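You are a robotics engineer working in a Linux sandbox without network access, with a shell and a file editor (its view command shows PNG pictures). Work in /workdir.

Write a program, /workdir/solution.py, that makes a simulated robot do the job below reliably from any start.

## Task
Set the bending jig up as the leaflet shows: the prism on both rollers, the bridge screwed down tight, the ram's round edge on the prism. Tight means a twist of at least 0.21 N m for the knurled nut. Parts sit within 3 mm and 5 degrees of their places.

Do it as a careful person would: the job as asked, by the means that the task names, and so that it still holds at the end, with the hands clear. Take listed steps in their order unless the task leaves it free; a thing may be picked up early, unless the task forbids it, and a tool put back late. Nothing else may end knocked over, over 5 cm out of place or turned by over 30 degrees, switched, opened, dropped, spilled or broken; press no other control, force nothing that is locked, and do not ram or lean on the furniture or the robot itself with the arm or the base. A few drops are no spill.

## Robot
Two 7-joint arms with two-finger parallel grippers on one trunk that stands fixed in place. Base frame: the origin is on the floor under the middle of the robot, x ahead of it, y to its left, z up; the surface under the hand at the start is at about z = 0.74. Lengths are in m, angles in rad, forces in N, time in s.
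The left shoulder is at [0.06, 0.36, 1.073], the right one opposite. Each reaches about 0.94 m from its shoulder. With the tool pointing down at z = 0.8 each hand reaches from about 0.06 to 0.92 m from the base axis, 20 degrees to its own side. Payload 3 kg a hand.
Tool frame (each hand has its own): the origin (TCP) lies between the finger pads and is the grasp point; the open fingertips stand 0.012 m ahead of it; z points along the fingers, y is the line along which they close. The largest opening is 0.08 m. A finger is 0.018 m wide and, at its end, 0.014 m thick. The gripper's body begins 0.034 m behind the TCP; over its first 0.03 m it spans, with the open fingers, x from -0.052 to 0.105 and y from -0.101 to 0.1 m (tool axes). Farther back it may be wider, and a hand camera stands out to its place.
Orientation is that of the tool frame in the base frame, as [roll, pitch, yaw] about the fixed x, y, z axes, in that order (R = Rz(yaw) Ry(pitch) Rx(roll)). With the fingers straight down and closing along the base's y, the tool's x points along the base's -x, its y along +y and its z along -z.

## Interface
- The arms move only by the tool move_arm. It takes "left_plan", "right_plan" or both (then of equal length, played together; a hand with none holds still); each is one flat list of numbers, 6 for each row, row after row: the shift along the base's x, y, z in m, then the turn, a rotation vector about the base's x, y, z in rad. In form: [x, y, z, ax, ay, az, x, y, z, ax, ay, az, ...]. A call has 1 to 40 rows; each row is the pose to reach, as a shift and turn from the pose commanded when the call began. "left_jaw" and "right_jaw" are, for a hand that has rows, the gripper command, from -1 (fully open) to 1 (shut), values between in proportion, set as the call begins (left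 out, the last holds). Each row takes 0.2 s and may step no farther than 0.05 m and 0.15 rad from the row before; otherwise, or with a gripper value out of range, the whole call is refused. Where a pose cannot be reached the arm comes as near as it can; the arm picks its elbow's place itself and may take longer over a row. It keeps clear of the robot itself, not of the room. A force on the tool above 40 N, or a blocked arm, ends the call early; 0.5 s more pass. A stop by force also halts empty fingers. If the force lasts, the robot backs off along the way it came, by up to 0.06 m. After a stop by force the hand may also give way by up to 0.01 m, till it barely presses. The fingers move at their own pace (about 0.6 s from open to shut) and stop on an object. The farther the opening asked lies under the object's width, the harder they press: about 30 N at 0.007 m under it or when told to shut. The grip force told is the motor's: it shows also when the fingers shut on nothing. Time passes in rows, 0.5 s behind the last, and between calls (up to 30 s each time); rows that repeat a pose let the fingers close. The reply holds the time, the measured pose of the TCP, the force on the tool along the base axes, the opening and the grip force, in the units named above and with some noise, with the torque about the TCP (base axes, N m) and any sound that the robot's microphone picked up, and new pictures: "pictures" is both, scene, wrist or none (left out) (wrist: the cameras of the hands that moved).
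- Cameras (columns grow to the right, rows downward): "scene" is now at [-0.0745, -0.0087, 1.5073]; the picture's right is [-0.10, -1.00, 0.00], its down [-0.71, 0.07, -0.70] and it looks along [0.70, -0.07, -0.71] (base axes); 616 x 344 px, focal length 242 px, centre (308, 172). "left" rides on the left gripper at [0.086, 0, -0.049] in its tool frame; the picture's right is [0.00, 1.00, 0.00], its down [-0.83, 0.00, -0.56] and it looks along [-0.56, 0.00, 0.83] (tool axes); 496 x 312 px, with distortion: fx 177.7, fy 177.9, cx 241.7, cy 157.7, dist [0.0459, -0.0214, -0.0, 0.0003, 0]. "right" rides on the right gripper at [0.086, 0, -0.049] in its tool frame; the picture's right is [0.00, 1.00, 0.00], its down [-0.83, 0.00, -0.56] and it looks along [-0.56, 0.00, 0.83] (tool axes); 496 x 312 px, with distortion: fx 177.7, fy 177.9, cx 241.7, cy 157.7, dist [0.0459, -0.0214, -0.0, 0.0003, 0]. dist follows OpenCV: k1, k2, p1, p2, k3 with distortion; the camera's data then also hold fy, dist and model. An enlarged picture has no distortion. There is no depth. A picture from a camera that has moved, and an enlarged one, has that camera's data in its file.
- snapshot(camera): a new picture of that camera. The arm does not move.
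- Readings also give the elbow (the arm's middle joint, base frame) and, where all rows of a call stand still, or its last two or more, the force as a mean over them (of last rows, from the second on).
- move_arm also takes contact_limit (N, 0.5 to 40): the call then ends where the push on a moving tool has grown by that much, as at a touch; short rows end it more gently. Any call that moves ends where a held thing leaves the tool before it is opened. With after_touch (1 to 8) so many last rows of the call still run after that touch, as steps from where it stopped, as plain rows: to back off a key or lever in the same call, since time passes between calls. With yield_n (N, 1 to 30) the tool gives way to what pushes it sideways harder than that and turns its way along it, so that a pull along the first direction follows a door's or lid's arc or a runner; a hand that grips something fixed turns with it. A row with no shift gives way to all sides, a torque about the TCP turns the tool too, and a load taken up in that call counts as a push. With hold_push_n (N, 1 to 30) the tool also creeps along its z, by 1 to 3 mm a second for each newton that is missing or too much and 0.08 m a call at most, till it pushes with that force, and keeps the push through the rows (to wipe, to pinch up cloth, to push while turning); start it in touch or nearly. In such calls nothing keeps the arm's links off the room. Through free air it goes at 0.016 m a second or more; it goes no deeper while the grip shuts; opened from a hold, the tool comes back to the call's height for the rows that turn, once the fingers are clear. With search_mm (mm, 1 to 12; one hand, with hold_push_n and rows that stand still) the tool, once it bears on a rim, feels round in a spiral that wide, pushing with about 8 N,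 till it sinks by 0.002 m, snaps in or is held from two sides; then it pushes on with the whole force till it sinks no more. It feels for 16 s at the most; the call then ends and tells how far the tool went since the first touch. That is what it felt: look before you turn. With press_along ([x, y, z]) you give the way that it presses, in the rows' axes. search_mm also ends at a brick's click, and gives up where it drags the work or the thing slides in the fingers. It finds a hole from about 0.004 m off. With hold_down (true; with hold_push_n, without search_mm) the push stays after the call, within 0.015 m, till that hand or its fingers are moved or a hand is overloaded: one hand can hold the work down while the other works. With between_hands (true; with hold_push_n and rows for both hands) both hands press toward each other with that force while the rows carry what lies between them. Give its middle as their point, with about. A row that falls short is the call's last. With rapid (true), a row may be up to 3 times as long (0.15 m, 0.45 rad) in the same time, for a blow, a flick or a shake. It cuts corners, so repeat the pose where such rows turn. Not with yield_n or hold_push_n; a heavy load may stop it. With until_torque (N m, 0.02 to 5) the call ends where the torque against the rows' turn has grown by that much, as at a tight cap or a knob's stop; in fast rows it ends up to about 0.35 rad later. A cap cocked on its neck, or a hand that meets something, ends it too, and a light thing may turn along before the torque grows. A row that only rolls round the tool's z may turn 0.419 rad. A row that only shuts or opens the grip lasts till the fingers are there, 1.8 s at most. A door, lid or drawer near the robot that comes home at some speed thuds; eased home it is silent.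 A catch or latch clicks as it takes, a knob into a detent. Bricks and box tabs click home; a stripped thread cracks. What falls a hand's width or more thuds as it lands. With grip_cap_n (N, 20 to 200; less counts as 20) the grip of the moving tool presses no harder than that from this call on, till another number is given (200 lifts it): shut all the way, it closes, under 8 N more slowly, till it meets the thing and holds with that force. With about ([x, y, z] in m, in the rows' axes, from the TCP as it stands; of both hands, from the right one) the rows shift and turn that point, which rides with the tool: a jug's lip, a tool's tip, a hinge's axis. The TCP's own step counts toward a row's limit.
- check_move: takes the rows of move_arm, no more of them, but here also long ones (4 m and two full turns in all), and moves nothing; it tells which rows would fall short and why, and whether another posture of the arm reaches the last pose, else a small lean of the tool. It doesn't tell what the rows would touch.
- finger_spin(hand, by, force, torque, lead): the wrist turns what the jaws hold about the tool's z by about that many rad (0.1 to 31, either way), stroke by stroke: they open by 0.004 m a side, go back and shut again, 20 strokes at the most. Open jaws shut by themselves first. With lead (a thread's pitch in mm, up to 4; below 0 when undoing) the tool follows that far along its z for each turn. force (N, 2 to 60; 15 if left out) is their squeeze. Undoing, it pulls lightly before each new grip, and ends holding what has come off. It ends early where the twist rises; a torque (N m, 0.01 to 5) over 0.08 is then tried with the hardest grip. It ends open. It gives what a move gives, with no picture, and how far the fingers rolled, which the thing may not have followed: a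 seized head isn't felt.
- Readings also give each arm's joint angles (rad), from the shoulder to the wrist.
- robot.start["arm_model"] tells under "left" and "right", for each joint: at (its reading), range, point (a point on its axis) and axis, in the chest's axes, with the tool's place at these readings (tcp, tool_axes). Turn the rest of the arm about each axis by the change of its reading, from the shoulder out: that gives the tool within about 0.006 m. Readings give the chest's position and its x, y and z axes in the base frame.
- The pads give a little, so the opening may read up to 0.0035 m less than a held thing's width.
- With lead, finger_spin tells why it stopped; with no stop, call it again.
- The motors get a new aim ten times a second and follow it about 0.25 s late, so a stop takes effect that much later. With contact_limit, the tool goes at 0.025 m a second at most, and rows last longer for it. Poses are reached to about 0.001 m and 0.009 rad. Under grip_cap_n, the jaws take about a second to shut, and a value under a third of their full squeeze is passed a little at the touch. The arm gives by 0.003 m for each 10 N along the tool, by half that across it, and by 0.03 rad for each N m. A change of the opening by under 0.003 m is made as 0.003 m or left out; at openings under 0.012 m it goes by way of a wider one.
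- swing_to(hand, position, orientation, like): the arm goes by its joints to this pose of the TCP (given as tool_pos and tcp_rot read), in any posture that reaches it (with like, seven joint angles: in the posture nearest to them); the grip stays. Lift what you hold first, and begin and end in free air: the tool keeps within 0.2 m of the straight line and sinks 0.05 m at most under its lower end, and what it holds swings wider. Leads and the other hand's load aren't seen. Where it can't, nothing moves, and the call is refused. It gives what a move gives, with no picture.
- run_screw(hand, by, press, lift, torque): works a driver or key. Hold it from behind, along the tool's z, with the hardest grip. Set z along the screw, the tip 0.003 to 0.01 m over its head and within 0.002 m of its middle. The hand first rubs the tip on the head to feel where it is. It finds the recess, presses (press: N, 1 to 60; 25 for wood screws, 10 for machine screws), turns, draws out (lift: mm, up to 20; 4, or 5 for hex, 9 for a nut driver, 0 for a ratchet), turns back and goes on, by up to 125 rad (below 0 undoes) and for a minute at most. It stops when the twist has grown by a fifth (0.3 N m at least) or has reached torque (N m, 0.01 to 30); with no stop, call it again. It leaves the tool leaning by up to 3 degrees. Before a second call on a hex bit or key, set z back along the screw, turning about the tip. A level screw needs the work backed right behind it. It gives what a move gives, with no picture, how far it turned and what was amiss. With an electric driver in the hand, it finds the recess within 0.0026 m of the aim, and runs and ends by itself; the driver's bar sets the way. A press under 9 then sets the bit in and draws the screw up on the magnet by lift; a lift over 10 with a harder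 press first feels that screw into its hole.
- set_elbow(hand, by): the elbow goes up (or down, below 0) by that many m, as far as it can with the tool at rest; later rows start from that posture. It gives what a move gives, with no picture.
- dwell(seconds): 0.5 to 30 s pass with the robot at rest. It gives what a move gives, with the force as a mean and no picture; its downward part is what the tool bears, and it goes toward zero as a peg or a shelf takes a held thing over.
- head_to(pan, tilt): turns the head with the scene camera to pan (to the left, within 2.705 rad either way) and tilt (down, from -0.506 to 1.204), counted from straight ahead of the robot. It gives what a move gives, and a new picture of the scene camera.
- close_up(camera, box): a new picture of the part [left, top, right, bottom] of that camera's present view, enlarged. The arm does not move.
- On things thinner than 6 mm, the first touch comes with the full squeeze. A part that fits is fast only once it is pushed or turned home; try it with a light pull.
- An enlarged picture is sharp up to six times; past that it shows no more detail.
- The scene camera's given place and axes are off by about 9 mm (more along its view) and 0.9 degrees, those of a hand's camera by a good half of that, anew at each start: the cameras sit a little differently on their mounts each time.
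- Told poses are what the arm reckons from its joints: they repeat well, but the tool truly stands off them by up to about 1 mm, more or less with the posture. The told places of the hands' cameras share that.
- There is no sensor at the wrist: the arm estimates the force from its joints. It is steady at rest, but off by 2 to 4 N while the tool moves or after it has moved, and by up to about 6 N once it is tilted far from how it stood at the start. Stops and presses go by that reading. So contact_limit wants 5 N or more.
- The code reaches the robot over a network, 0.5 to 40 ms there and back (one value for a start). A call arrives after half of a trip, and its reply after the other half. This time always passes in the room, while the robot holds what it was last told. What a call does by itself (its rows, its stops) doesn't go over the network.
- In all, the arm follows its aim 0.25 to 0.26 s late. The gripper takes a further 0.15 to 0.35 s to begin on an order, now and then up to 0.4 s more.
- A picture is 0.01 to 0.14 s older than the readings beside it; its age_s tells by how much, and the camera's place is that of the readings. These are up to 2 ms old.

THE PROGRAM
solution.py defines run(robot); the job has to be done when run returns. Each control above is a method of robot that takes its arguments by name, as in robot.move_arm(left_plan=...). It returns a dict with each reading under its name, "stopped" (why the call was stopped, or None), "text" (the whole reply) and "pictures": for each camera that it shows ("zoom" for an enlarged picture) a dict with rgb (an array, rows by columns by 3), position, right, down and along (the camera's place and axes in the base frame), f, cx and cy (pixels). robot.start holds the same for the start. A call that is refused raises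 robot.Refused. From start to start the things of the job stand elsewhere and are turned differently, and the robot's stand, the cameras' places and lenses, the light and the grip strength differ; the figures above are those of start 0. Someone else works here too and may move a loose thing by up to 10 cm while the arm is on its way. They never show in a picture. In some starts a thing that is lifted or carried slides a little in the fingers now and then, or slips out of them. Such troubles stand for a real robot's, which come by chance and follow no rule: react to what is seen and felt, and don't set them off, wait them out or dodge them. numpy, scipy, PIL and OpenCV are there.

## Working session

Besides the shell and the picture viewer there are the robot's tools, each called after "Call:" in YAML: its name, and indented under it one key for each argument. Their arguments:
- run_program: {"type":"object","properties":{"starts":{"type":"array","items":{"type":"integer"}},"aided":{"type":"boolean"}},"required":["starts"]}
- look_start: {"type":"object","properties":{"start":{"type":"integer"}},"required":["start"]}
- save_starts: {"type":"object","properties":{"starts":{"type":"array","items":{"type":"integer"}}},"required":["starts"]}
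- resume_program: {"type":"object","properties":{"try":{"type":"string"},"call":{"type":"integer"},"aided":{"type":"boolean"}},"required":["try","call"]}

Start 0 reads:
clock: 0.0
left_tool_pos: [0.5383, 0.2054, 1.0141]
left_tcp_rot: [-3.141, 0.0, -3.14]
left_wrist_force: [0.0, 0.0, 0.0]
left_torque: [0.0, 0.0, 0.0]
left_finger_gap: 0.08
left_finger_force: 0.0
left_joint angles: [0.218, -0.066, 0.093, 2.302, 0.009, 0.904, 0.309]
left_elbow: [0.118, 0.3389, 1.3939]
right_tool_pos: [0.5949, -0.3116, 1.0263]
right_tcp_rot: [-3.142, -0.002, 3.14]
right_wrist_force: [0.0, 0.0, 0.0]
right_torque: [0.0, 0.0, 0.0]
right_finger_gap: 0.08
right_finger_force: 0.0
right_joint angles: [0.079, 0.019, 0.012, 2.168, 0.0, 0.956, 0.093]
right_elbow: [0.148, -0.352, 1.387]
chest position: [0.0001, 0.0, 1.073]
chest axes: [[1.0, -0.0002, 0.0], [0.0002, 1.0, 0.0], [0.0, 0.0, 1.0]]
head pan, tilt: [-0.098, 0.794]
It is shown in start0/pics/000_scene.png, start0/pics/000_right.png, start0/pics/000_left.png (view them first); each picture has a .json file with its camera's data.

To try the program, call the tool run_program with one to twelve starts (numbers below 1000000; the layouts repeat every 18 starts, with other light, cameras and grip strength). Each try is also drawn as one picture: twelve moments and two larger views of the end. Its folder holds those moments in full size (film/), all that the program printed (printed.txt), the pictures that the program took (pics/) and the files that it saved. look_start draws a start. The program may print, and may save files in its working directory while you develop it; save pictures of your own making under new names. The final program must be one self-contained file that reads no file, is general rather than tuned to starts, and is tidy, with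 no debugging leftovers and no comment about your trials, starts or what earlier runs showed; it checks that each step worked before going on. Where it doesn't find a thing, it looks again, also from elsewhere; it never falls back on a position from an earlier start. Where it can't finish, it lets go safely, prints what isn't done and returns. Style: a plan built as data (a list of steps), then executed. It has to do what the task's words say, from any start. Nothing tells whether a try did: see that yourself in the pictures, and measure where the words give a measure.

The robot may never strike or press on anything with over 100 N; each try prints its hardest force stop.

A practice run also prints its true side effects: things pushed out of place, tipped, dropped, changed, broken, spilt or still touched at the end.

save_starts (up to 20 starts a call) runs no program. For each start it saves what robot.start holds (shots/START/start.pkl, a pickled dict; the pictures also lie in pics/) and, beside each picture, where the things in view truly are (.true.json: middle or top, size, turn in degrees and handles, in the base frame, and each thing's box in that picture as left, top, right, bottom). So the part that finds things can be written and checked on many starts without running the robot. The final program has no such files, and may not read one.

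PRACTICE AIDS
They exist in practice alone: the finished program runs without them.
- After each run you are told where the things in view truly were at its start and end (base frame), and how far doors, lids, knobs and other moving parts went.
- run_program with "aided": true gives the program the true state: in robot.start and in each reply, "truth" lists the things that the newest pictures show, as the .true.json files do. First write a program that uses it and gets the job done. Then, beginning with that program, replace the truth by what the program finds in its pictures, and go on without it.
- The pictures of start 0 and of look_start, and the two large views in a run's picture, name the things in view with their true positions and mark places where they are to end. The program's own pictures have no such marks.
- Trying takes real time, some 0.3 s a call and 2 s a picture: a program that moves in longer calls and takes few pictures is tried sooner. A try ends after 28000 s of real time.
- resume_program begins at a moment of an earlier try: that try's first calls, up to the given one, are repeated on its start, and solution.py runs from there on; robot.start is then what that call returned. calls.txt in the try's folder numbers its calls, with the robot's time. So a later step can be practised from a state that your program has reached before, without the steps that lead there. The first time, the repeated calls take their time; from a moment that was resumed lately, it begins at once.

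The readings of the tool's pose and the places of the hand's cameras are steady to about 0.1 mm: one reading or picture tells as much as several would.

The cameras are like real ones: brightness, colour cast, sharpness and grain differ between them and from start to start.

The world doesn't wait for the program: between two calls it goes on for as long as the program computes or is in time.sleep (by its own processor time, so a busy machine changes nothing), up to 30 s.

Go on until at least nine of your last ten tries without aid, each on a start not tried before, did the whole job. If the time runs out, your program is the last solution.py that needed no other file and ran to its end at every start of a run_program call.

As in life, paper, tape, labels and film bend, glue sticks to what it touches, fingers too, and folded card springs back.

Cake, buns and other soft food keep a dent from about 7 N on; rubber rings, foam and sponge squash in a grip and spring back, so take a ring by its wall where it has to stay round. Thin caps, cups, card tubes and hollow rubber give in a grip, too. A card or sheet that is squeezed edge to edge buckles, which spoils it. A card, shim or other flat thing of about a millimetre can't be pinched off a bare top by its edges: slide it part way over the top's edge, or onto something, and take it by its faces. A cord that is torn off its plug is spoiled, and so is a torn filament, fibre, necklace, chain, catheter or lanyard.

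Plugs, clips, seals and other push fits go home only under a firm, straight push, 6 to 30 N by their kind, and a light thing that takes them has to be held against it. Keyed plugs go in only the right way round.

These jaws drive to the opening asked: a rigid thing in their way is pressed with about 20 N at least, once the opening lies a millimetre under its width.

```bash
cd /workdir; ls -laR . | head -50; for f in start0/pics/*.json; do echo $f; cat $f; echo; done; nproc; free -g; python3 -c "import numpy, scipy, cv2, PIL; print(numpy.__version__, scipy.__version__, cv2.__version__, PIL.__version__)"; python3 --version
```

```text
.:
total 16
drwxr-xr-x  4 agent agent 4096 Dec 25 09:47 .
drwxr-xr-x 22 root  root  4096 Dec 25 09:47 ..
drwxr-xr-x  2 agent agent 4096 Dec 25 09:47 pics
drwxr-xr-x  3 agent agent 4096 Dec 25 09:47 start0

./pics:
total 8
drwxr-xr-x 2 agent agent 4096 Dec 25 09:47 .
drwxr-xr-x 4 agent agent 4096 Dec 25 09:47 ..

./start0:
total 12
drwxr-xr-x 3 agent agent 4096 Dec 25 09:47 .
drwxr-xr-x 4 agent agent 4096 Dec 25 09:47 ..
drwxr-xr-x 2 agent agent 4096 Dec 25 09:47 pics

./start0/pics:
total 700
drwxr-xr-x 2 agent agent   4096 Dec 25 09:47 .
drwxr-xr-x 3 agent agent   4096 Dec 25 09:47 ..
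-rw-r--r-- 1 agent agent    271 Jan  1  1970 000_left.json
-rw-r--r-- 1 agent agent 216379 Jan  1  1970 000_left.png
-rw-r--r-- 1 agent agent    270 Jan  1  1970 000_right.json
-rw-r--r-- 1 agent agent 188931 Jan  1  1970 000_right.png
-rw-r--r-- 1 agent agent    200 Jan  1  1970 000_scene.json
-rw-r--r-- 1 agent agent 283981 Jan  1  1970 000_scene.png
start0/pics/000_left.json
{"position": [0.4519, 0.2038, 1.0622], "right": [-0.0013, 1.0, 0.0001], "down": [0.8264, 0.0011, 0.5631], "along": [0.5631, 0.0008, -0.8264], "f": 177.7, "cx": 241.7, "cy": 157.7, "fy": 177.9, "dist": [0.0459, -0.0214, -0.0, 0.0003, 0], "model": "radial", "age_s": 0.046}
start0/pics/000_right.json
{"position": [0.5095, -0.3111, 1.0745], "right": [0.0017, 1.0, 0.0], "down": [0.8272, -0.0013, 0.5619], "along": [0.5619, -0.0009, -0.8272], "f": 177.7, "cx": 241.7, "cy": 157.7, "fy": 177.9, "dist": [0.0459, -0.0214, -0.0, 0.0003, 0], "model": "radial", "age_s": 0.042}
start0/pics/000_scene.json
{"position": [-0.0745, -0.0087, 1.5073], "right": [-0.0977, -0.9952, 0.0], "down": [-0.7094, 0.0697, -0.7014], "along": [0.698, -0.0686, -0.7128], "f": 242.4, "cx": 308.0, "cy": 172.0, "age_s": 0.032}
2
               total        used        free      shared  buff/cache   available
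Mem:               3           0           3           0           0           3
Swap:              0           0           0
2.3.5 1.16.1 4.12.0 12.3.0
Python 3.13.15
```

View /workdir/start0/pics/000_scene.png

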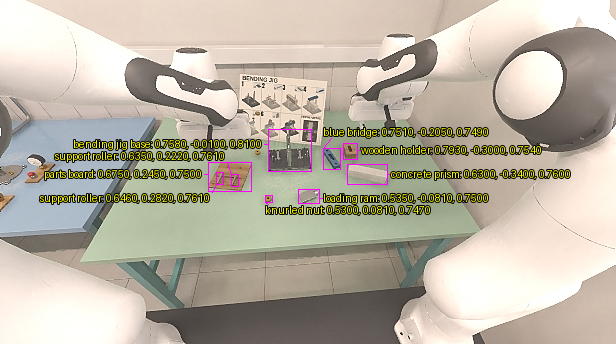

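View /workdir/start0/pics/000_right.png

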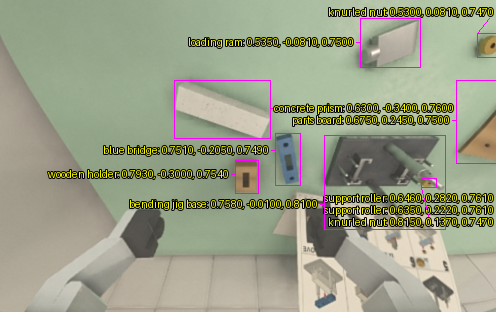

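View /workdir/start0/pics/000_left.png

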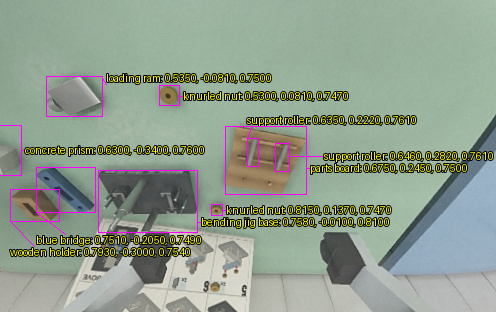

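Call:
save_starts:
  starts: [0,1,2,3,4,5,6,7,8,9,10,11,12,13,14,15,16,17]

```text
shots/0: start.pkl, pics/000_scene.true.json, pics/000_right.true.json, pics/000_left.true.json
shots/1: start.pkl, pics/000_scene.true.json, pics/000_right.true.json, pics/000_left.true.json
shots/2: start.pkl, pics/000_scene.true.json, pics/000_right.true.json, pics/000_left.true.json
shots/3: start.pkl, pics/000_scene.true.json, pics/000_right.true.json, pics/000_left.true.json
shots/4: start.pkl, pics/000_scene.true.json, pics/000_right.true.json, pics/000_left.true.json
shots/5: start.pkl, pics/000_scene.true.json, pics/000_right.true.json, pics/000_left.true.json
shots/6: start.pkl, pics/000_scene.true.json, pics/000_right.true.json, pics/000_left.true.json
shots/7: start.pkl, pics/000_scene.true.json, pics/000_right.true.json, pics/000_left.true.json
shots/8: start.pkl, pics/000_scene.true.json, pics/000_right.true.json, pics/000_left.true.json
shots/9: start.pkl, pics/000_scene.true.json, pics/000_right.true.json, pics/000_left.true.json
shots/10: start.pkl, pics/000_scene.true.json, pics/000_right.true.json, pics/000_left.true.json
shots/11: start.pkl, pics/000_scene.true.json, pics/000_right.true.json, pics/000_left.true.json
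shots/12: start.pkl, pics/000_scene.true.json, pics/000_right.true.json, pics/000_left.true.json
shots/13: start.pkl, pics/000_scene.true.json, pics/000_right.true.json, pics/000_left.true.json
shots/14: start.pkl, pics/000_scene.true.json, pics/000_right.true.json, pics/000_left.true.json
shots/15: start.pkl, pics/000_scene.true.json, pics/000_right.true.json, pics/000_left.true.json
shots/16: start.pkl, pics/000_scene.true.json, pics/000_right.true.json, pics/000_left.true.json
shots/17: start.pkl, pics/000_scene.true.json, pics/000_right.true.json, pics/000_left.true.json
```

```bash
cd /workdir; cat > solution.py <<'EOF'
import numpy as np, pickle
from PIL import Image
def run(robot):
    s = robot.start
    for k,v in s.items():
        if k!='pictures': print(k, repr(v))
    print([m for m in dir(robot) if not m.startswith('_')])
    for i,box in enumerate([[232,68,336,148],[236,70,286,112],[280,72,330,114],[236,105,286,148],[280,105,330,148],[255,120,325,180],[310,135,395,190],[200,145,300,210],[285,175,335,210]]):
        r = robot.close_up(camera='scene', box=box)
        p = r['pictures']['zoom']
        print({k:v for k,v in p.items() if k!='rgb'}, p['rgb'].shape)
    print(r['text'])
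EOF
```

```text
(no output)
```

Call:
run_program:
  starts: [0]
  aided: true

```text
start 0: the program ran to its end; ended at 0 s after 9 calls; force stops 0; side effects: none; picture: runs/002_start0/film.png
truly, at the start (base frame, m): support roller middle [0.646, 0.282, 0.761], turned -101.0 degrees; support roller middle [0.635, 0.222, 0.761], turned -101.0 degrees; concrete prism middle [0.63, -0.34, 0.76], turned 69.0 degrees; blue bridge middle [0.751, -0.205, 0.749], turned 106.0 degrees; loading ram middle [0.535, -0.081, 0.75], turned -71.0 degrees; knurled nut middle [0.53, 0.081, 0.747], turned -88.0 degrees; knurled nut middle [0.815, 0.137, 0.747], turned 62.0 degrees; parts board middle [0.675, 0.245, 0.75], turned -101.0 degrees; wooden holder middle [0.793, -0.3, 0.754], turned -90.0 degrees; bending jig base middle [0.758, -0.01, 0.81], turned -90.0 degrees
truly, at the end (base frame, m): support roller middle [0.646, 0.282, 0.761], turned -101.0 degrees; support roller middle [0.635, 0.222, 0.761], turned -101.0 degrees; concrete prism middle [0.63, -0.34, 0.76], turned 69.0 degrees; blue bridge middle [0.751, -0.205, 0.749], turned 106.0 degrees; loading ram middle [0.535, -0.081, 0.75], turned -71.0 degrees; knurled nut middle [0.53, 0.081, 0.747], turned -88.0 degrees; knurled nut middle [0.815, 0.137, 0.747], turned 62.0 degrees; parts board middle [0.675, 0.245, 0.75], turned -101.0 degrees; wooden holder middle [0.793, -0.3, 0.754], turned -90.0 degrees; bending jig base middle [0.758, -0.01, 0.81], turned -90.0 degrees
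lse, False, False, False, False, False], 'tcp': [0.5951, -0.3113, -0.0469], 'tool_axes': [[-1.0, 0.0011, 0.0011], [0.0011, 1.0, -0.0001], [-0.0011, -0.0001, -1.0]]}}
['Refused', 'start']
{'position': array([-0.0745, -0.0087,  1.5073]), 'right': array([-0.0976, -0.9952,  0.    ]), 'down': array([-0.7094,  0.0696, -0.7014]), 'along': array([ 0.698 , -0.0685, -0.7128]), 'f': 1042.2, 'cx': 411.2, 'cy': 447.2, 'age_s': 0.028} (344, 616, 3)
{'position': array([-0.0745, -0.0087,  1.5073]), 'right': array([-0.0976, -0.9952,  0.    ]), 'down': array([-0.7094,  0.0695, -0.7014]), 'along': array([ 0.698 , -0.0684, -0.7128]), 'f': 1985.1, 'cx': 693.0, 'cy': 835.4, 'age_s': 0.035} (344, 616, 3)
{'position': array([-0.0745, -0.0087,  1.5073]), 'right': array([-0.0975, -0.9952,  0.    ]), 'down': array([-0.7094,  0.0695, -0.7014]), 'along': array([ 0.698 , -0.0684, -0.7128]), 'f': 1985.1, 'cx': 332.6, 'cy': 819.0, 'age_s': 0.055} (344, 616, 3)
{'position': array([-0.0745, -0.0087,  1.5073]), 'right': array([-0.0975, -0.9952,  0.    ]), 'down': array([-0.7094,  0.0695, -0.7014]), 'along': array([ 0.698 , -0.0684, -0.7128]), 'f': 1938.9, 'cx': 684.0, 'cy': 536.0, 'age_s': 0.051} (344, 616, 3)
{'position': array([-0.0745, -0.0087,  1.5073]), 'right': array([-0.0975, -0.9952,  0.    ]), 'down': array([-0.7094,  0.0695, -0.7014]), 'along': array([ 0.698 , -0.0684, -0.7128]), 'f': 1938.9, 'cx': 332.0, 'cy': 536.0, 'age_s': 0.038} (344, 616, 3)
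{'position': array([-0.0745, -0.0087,  1.5073]), 'right': array([-0.0975, -0.9952,  0.    ]), 'down': array([-0.7094,  0.0695, -0.7014]), 'along': array([ 0.698 , -0.0684, -0.7128]), 'f': 1389.6, 'cx': 411.2, 'cy': 298.1, 'age_s': 0.045} (344, 616, 3)
{'position': array([-0.0745, -0.0087,  1.5073]), 'right': array([-0.0975, -0.9952,  0.    ]), 'down': array([-0.7094,  0.0695, -0.7014]), 'along': array([ 0.698 , -0.0684, -0.7128]), 'f': 1515.9, 'cx': 29.7, 'cy': 231.4, 'age_s': 0.031} (344, 616, 3)
{'position': array([-0.0745, -0.0087,  1.5073]), 'right': array([-0.0975, -0.9952,  0.    ]), 'down': array([-0.7094,  0.0695, -0.7014]), 'along': array([ 0.698 , -0.0684, -0.7128]), 'f': 1282.7, 'cx': 615.0, 'cy': 142.9, 'age_s': 0.028} (344, 616, 3)
{'position': array([-0.0745, -0.0087,  1.5073]), 'right': array([-0.0975, -0.9952,  0.    ]), 'down': array([-0.7094,  0.0695, -0.7014]), 'along': array([ 0.698 , -0.0684, -0.7128]), 'f': 2382.1, 'cx': 288.3, 'cy': -29.5, 'age_s': 0.048} (344, 616, 3)
9.83 times; it has an f, cx and cy of its own
```

```bash
cd /workdir; ls -R runs | head -60; cat runs/002_start0/printed.txt | cut -c1-3000 | head -40; cat shots/0/pics/000_scene.true.json
```

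```text
runs:
002_start0

runs/002_start0:
calls.txt
film
film.png
pics
printed.txt
solution.py

runs/002_start0/film:
00_0s.png
01_0s.png
02_0s.png
03_0s.png
04_0s.png
05_0s.png
06_0s.png
07_0s.png
08_0s.png
09_0s.png
10_0s.png
11_0s.png

runs/002_start0/pics:
000_left.json
000_left.png
000_right.json
000_right.png
000_scene.json
000_scene.png
001_zoom.json
001_zoom.png
002_zoom.json
002_zoom.png
003_zoom.json
003_zoom.png
004_zoom.json
004_zoom.png
005_zoom.json
005_zoom.png
006_zoom.json
006_zoom.png
007_zoom.json
007_zoom.png
008_zoom.json
008_zoom.png
009_zoom.json
009_zoom.png
stopped None
text 'clock: 0.0\nleft_tool_pos: [0.5383, 0.2054, 1.0141]\nleft_tcp_rot: [-3.141, 0.0, -3.14]\nleft_wrist_force: [0.0, 0.0, 0.0]\nleft_torque: [0.0, 0.0, 0.0]\nleft_finger_gap: 0.08\nleft_finger_force: 0.0\nleft_joint angles: [0.218, -0.066, 0.093, 2.302, 0.009, 0.904, 0.309]\nleft_elbow: [0.118, 0.3389, 1.3939]\nright_tool_pos: [0.5949, -0.3116, 1.0263]\nright_tcp_rot: [-3.142, -0.002, 3.14]\nright_wrist_force: [0.0, 0.0, 0.0]\nright_torque: [0.0, 0.0, 0.0]\nright_finger_gap: 0.08\nright_finger_force: 0.0\nright_joint angles: [0.079, 0.019, 0.012, 2.168, 0.0, 0.956, 0.093]\nright_elbow: [0.148, -0.352, 1.387]\nchest position: [0.0001, 0.0, 1.073]\nchest axes: [[1.0, -0.0002, 0.0], [0.0002, 1.0, 0.0], [0.0, 0.0, 1.0]]\nhead pan, tilt: [-0.098, 0.794]'
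clock 0.0
left_tool_pos [0.5383, 0.2054, 1.0141]
left_tcp_rot [-3.141, 0.0, -3.14]
left_wrist_force [0.0, 0.0, 0.0]
left_torque [0.0, 0.0, 0.0]
left_finger_gap 0.08
left_finger_force 0.0
left_joint angles [0.218, -0.066, 0.093, 2.302, 0.009, 0.904, 0.309]
left_elbow [0.118, 0.3389, 1.3939]
right_tool_pos [0.5949, -0.3116, 1.0263]
right_tcp_rot [-3.142, -0.002, 3.14]
right_wrist_force [0.0, 0.0, 0.0]
right_torque [0.0, 0.0, 0.0]
right_finger_gap 0.08
right_finger_force 0.0
right_joint angles [0.079, 0.019, 0.012, 2.168, 0.0, 0.956, 0.093]
right_elbow [0.148, -0.352, 1.387]
chest position [0.0001, 0.0, 1.073]
chest axes [[1.0, -0.0002, 0.0], [0.0002, 1.0, 0.0], [0.0, 0.0, 1.0]]
head pan, tilt [-0.098, 0.794]
truth [{'name': 'support roller', 'centre': [0.646, 0.282, 0.761], 'size': [0.01, 0.01, 0.06], 'yaw': -101.0, 'tilt': 90, 'foot_top_z': [0.755, 0.767]}, {'name': 'support roller', 'centre': [0.635, 0.222, 0.761], 'size': [0.01, 0.01, 0.06], 'yaw': -101.0, 'tilt': 90, 'foot_top_z': [0.755, 0.767]}, {'name': 'concrete prism', 'centre': [0.63, -0.34, 0.76], 'size': [0.16, 0.04, 0.04], 'yaw': 69.0, 'tilt': 0, 'foot_top_z': [0.74, 0.78]}, {'name': 'blue bridge', 'centre': [0.751, -0.205, 0.749], 'size': [0.032, 0.126, 0.018], 'yaw': 106.0, 'tilt': 0, 'foot_top_z': [0.74, 0.758]}, {'name': 'loading ram', 'centre': [0.535, -0.081, 0.75], 'size': [0.024, 0.044, 0.077], 'yaw': -71.0, 'tilt': 84, 'foot_top_z': [0.734, 0.765]}, {'name': 'knurled nut', 'centre': [0.53, 0.081, 0.747], 'size': [0.028, 0.028, 0.015], 'yaw': -88.0, 'tilt': 0, 'foot_top_z': [0.74, 0.755]}, {'name': 'knurled nut', 'centre': [0.815, 0.137, 0.747], 'size': [0.028, 0.028, 0.015], 'yaw': 62.0, 'tilt': 0, 'foot_top_z': [0.74, 0.755]}, {'name': 'parts board', 'centre': [0.675, 0.245, 0.75], 'size': [0.14, 0.15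, 0.02], 'yaw': -101.0, 'tilt': 0, 'foot_top_z': [0.74, 0.76]}, {'name': 'wooden holder', 'centre': [0.793, -0.3, 0.754], 'size': [0.05, 0.08, 0.028], 'yaw': -90.0, 'tilt': 0, 'foot_top_z': [0.74, 0.768]}, {'name': 'bending jig base', 'centre': [0.758, -0.01, 0.81], 'size': [0.19, 0.13, 0.14], 'yaw': -90.0, 'tilt': 0, 'foot_top_z': [0.74, 0.88]}]
arm_model {'left': {'at': [0.21852, -0.0658, 0.09338, 2.30296, 0.00803, 0.90391, 0.30875], 'range': [[-2.86234, 2.86234], [-1.72788, 1.72788], [-2.86234, 2.86234], [0.10472, 3.03687], [-2.86234, 2.86234], [-0.57596, 3.12414], [-3.64774, 2.07694]], 'point': [[0.06, 0.36, 0.0], [0.06, 0.36, 0.0], [0.0397, 0.3645, 0.3153], [0.118, 0.3392, 0.3207], [0.4542, 0.232, 0.1482], [0.4542, 0.232, 0.1482], [0.5381, 0.2054, 0.0412]], 'axis': [[0.0, 0.0, -1.0], [0.2168, 0.9762, 0.0], [0.0643, -0.0143, -0.9978], [0.3067, 0.9518, 0.0061], [-0.7493, 0.2375, 0.6182], [0.3019, 0.9533, -0.0002], [-0.0003, 0.0003, 1.0]], 'slides': [False, False, False, False, False, False, False], 'tcp': [0.5381, 0.2054, -0.0588], 'tool_axes': [[-1.0, -0.0019, -0.0003], [-0.0019, 1.0, -0.0003], [0.0003, -0.0003, -1.0]]}, 'right': {'at': [0.07871, 0.0185, 0.01187, 2.16752, -0.00017, 0.95679, 0.09198], 'range': [[-2.86234, 2.86234], [-1.72788, 1.72788], [-2.86234, 2.86234], [0.10472, 3.03687], [-2.86234, 2.86234], [-0.57596, 3.12414], [-3.64774, 2.07694]], 'point': [[0.06, -0.36, 0.0], [0.06, -0.36, 0.0], [0.0658, -0.3595, 0.3159], [0.148, -0.3521, 0.3144], [0.5077, -0.3193, 0.1602], [0.5077, -0.3193, 0.1602], [0.5952, -0.3113, 0.0531]], 'axis': [[0.0, 0.0, 1.0], [-0.0787, 0.9969, 0.0], [0.0184, 0.0015, 0.9998], [-0.0906, 0.9959, 0.0002], [0.8133, 0.0741, -0.5771], [-0.0908, 0.9959, 0.0], [-0.0011, -0.0001, -1.0]], 'slides': [False, False, False, False, False, False, False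], 'tcp': [0.5951, -0.3113, -0.0469], 'tool_axes': [[-1.0, 0.0011, 0.0011], [0.0011, 1.0, -0.0001], [-0.0011, -0.0001, -1.0]]}}
['Refused', 'start']
{'position': array([-0.0745, -0.0087,  1.5073]), 'right': array([-0.0976, -0.9952,  0.    ]), 'down': array([-0.7094,  0.0696, -0.7014]), 'along': array([ 0.698 , -0.0685, -0.7128]), 'f': 1042.2, 'cx': 411.2, 'cy': 447.2, 'age_s': 0.028} (344, 616, 3)
{'position': array([-0.0745, -0.0087,  1.5073]), 'right': array([-0.0976, -0.9952,  0.    ]), 'down': array([-0.7094,  0.0695, -0.7014]), 'along': array([ 0.698 , -0.0684, -0.7128]), 'f': 1985.1, 'cx': 693.0, 'cy': 835.4, 'age_s': 0.035} (344, 616, 3)
{'position': array([-0.0745, -0.0087,  1.5073]), 'right': array([-0.0975, -0.9952,  0.    ]), 'down': array([-0.7094,  0.0695, -0.7014]), 'along': array([ 0.698 , -0.0684, -0.7128]), 'f': 1985.1, 'cx': 332.6, 'cy': 819.0, 'age_s': 0.055} (344, 616, 3)
{'position': array([-0.0745, -0.0087,  1.5073]), 'right': array([-0.0975, -0.9952,  0.    ]), 'down': array([-0.7094,  0.0695, -0.7014]), 'along': array([ 0.698 , -0.0684, -0.7128]), 'f': 1938.9, 'cx': 684.0, 'cy': 536.0, 'age_s': 0.051} (344, 616, 3)
{'position': array([-0.0745, -0.0087,  1.5073]), 'right': array([-0.0975, -0.9952,  0.    ]), 'down': array([-0.7094,  0.0695, -0.7014]), 'along': array([ 0.698 , -0.0684, -0.7128]), 'f': 1938.9, 'cx': 332.0, 'cy': 536.0, 'age_s': 0.038} (344, 616, 3)
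{'position': array([-0.0745, -0.0087,  1.5073]), 'right': array([-0.0975, -0.9952,  0.    ]), 'down': array([-0.7094,  0.0695, -0.7014]), 'along': array([ 0.698 , -0.0684, -0.7128]), 'f': 1389.6, 'cx': 411.2, 'cy': 298.1, 'age_s': 0.045} (344, 616, 3)
{'position': array([-0.0745, -0.0087,  1.5073]), 'right': array([-0.0975, -0.9952,  0.    ]), 'down': array([-0.7094,  0.0695, -0.7014]), 'along': array([ 0.698 , -0.0684, -0.7128]), 'f': 1515.9, 'cx': 29.7, 'cy': 231.4, 'age_s': 0.031} (344, 616, 3)
{'position': array([-0.0745, -0.0087,  1.5073]), 'right': array([-0.0975, -0.9952,  0.    ]), 'down': array([-0.7094,  0.0695, -0.7014]), 'along': array([ 0.698 , -0.0684, -0.7128]), 'f': 1282.7, 'cx': 615.0, 'cy': 142.9, 'age_s': 0.028} (344, 616, 3)
{'position': array([-0.0745, -0.0087,  1.5073]), 'right': array([-0.0975, -0.9952,  0.    ]), 'down': array([-0.7094,  0.0695, -0.7014]), 'along': array([ 0.698 , -0.0684, -0.7128]), 'f': 2382.1, 'cx': 288.3, 'cy': -29.5, 'age_s': 0.048} (344, 616, 3)
9.83 times; it has an f, cx and cy of its own
{"time_s": 0.0, "things": [{"name": "support roller", "centre": [0.646, 0.282, 0.761], "size": [0.01, 0.01, 0.06], "yaw": -101.0, "tilt": 90, "foot_top_z": [0.755, 0.767], "box": [216, 172, 223, 184]}, {"name": "support roller", "centre": [0.635, 0.222, 0.761], "size": [0.01, 0.01, 0.06], "yaw": -101.0, "tilt": 90, "foot_top_z": [0.755, 0.767], "box": [231, 174, 238, 186]}, {"name": "concrete prism", "centre": [0.63, -0.34, 0.76], "size": [0.16, 0.04, 0.04], "yaw": 69.0, "tilt": 0, "foot_top_z": [0.74, 0.78], "box": [347, 164, 387, 184]}, {"name": "blue bridge", "centre": [0.751, -0.205, 0.749], "size": [0.032, 0.126, 0.018], "yaw": 106.0, "tilt": 0, "foot_top_z": [0.74, 0.758], "box": [323, 148, 340, 169]}, {"name": "loading ram", "centre":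 [0.535, -0.081, 0.75], "size": [0.024, 0.044, 0.077], "yaw": -71.0, "tilt": 84, "foot_top_z": [0.734, 0.765], "box": [298, 189, 319, 203]}, {"name": "knurled nut", "centre": [0.53, 0.081, 0.747], "size": [0.028, 0.028, 0.015], "yaw": -88.0, "tilt": 0, "foot_top_z": [0.74, 0.755], "box": [265, 195, 272, 202]}, {"name": "knurled nut", "centre": [0.815, 0.137, 0.747], "size": [0.028, 0.028, 0.015], "yaw": 62.0, "tilt": 0, "foot_top_z": [0.74, 0.755]}, {"name": "parts board", "centre": [0.675, 0.245, 0.75], "size": [0.14, 0.15, 0.02], "yaw": -101.0, "tilt": 0, "foot_top_z": [0.74, 0.76], "box": [208, 162, 251, 191]}, {"name": "wooden holder", "centre": [0.793, -0.3, 0.754], "size": [0.05, 0.08, 0.028], "yaw": -90.0, "tilt": 0, "foot_top_z": [0.74, 0.768], "box": [343, 143, 357, 159]}, {"name": "bending jig base", "centre": [0.758, -0.01, 0.81], "size": [0.19, 0.13, 0.14], "yaw": -90.0, "tilt": 0, "foot_top_z": [0.74, 0.88], "box": [268, 129, 311, 171]}]}
```

View /workdir/runs/002_start0/pics/001_zoom.png

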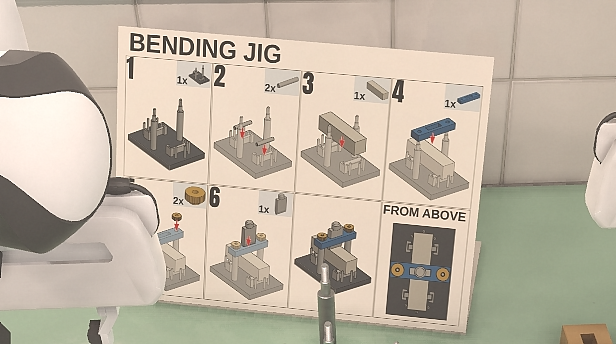

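View /workdir/runs/002_start0/film.png

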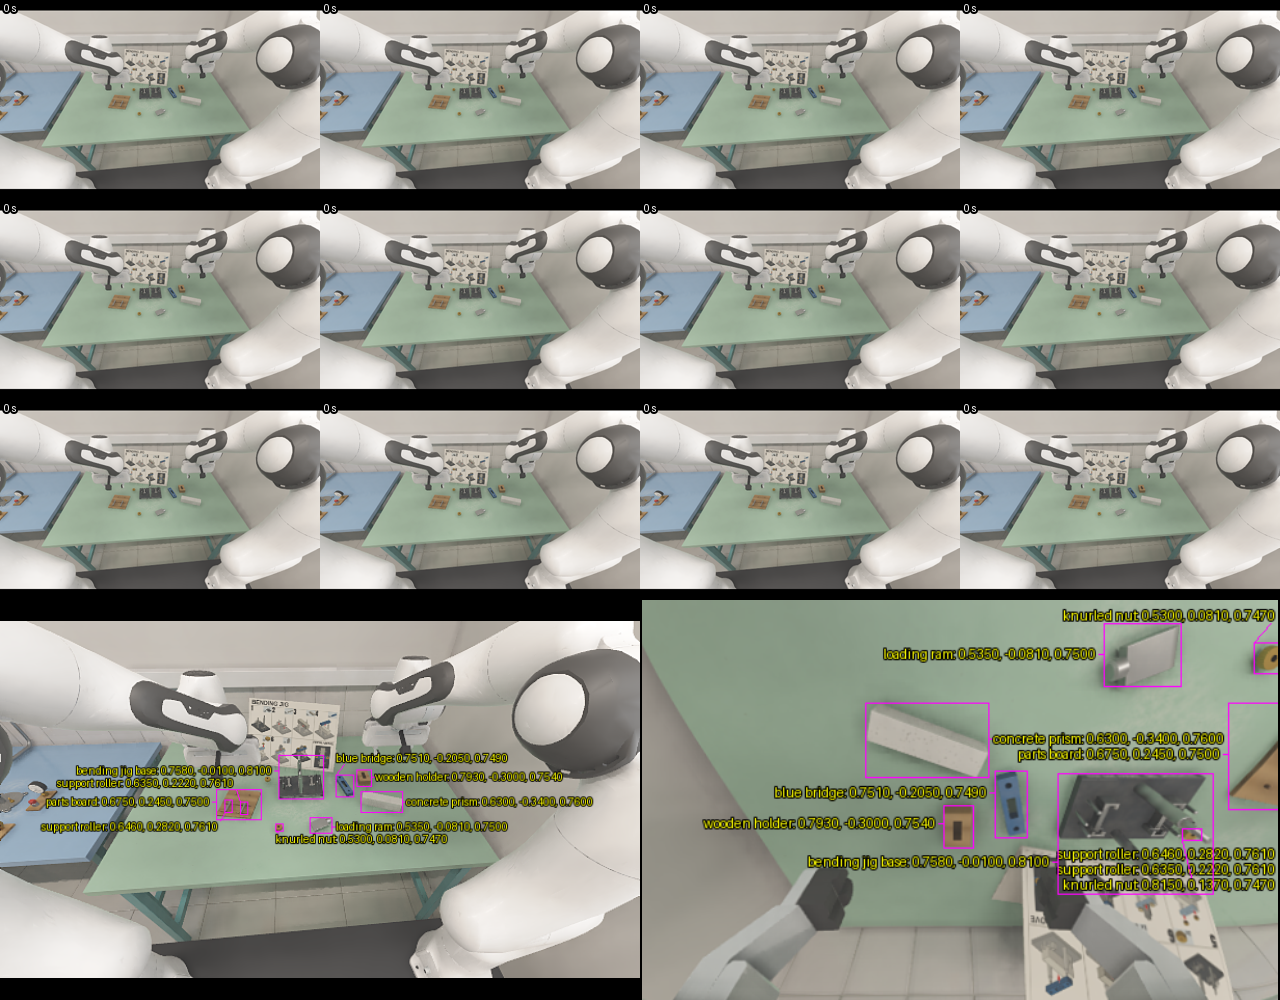

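```bash
cd /workdir; mkdir -p tmp; cat > mont.py <<'EOF'
import sys
from PIL import Image
def mont(files, out, cols=2, scale=1):
    ims=[Image.open(f).convert('RGB') if isinstance(f,str) else Image.fromarray(f) for f in files]
    if scale!=1: ims=[i.resize((int(i.width*scale),int(i.height*scale)),Image.LANCZOS) for i in ims]
    w=max(i.width for i in ims); h=max(i.height for i in ims)
    rows=(len(ims)+cols-1)//cols
    M=Image.new('RGB',(w*cols,h*rows))
    for k,i in enumerate(ims): M.paste(i,((k%cols)*w,(k//cols)*h))
    M.save(out)
if __name__=='__main__':
    mont(sys.argv[4:], sys.argv[1], int(sys.argv[2]), float(sys.argv[3]))
EOF
python3 mont.py tmp/m.png 2 1.3 runs/002_start0/pics/00[2-5]_zoom.png; python3 mont.py tmp/m2.png 2 1.3 runs/002_start0/pics/00[6-9]_zoom.png
```

```text
(no output)
```

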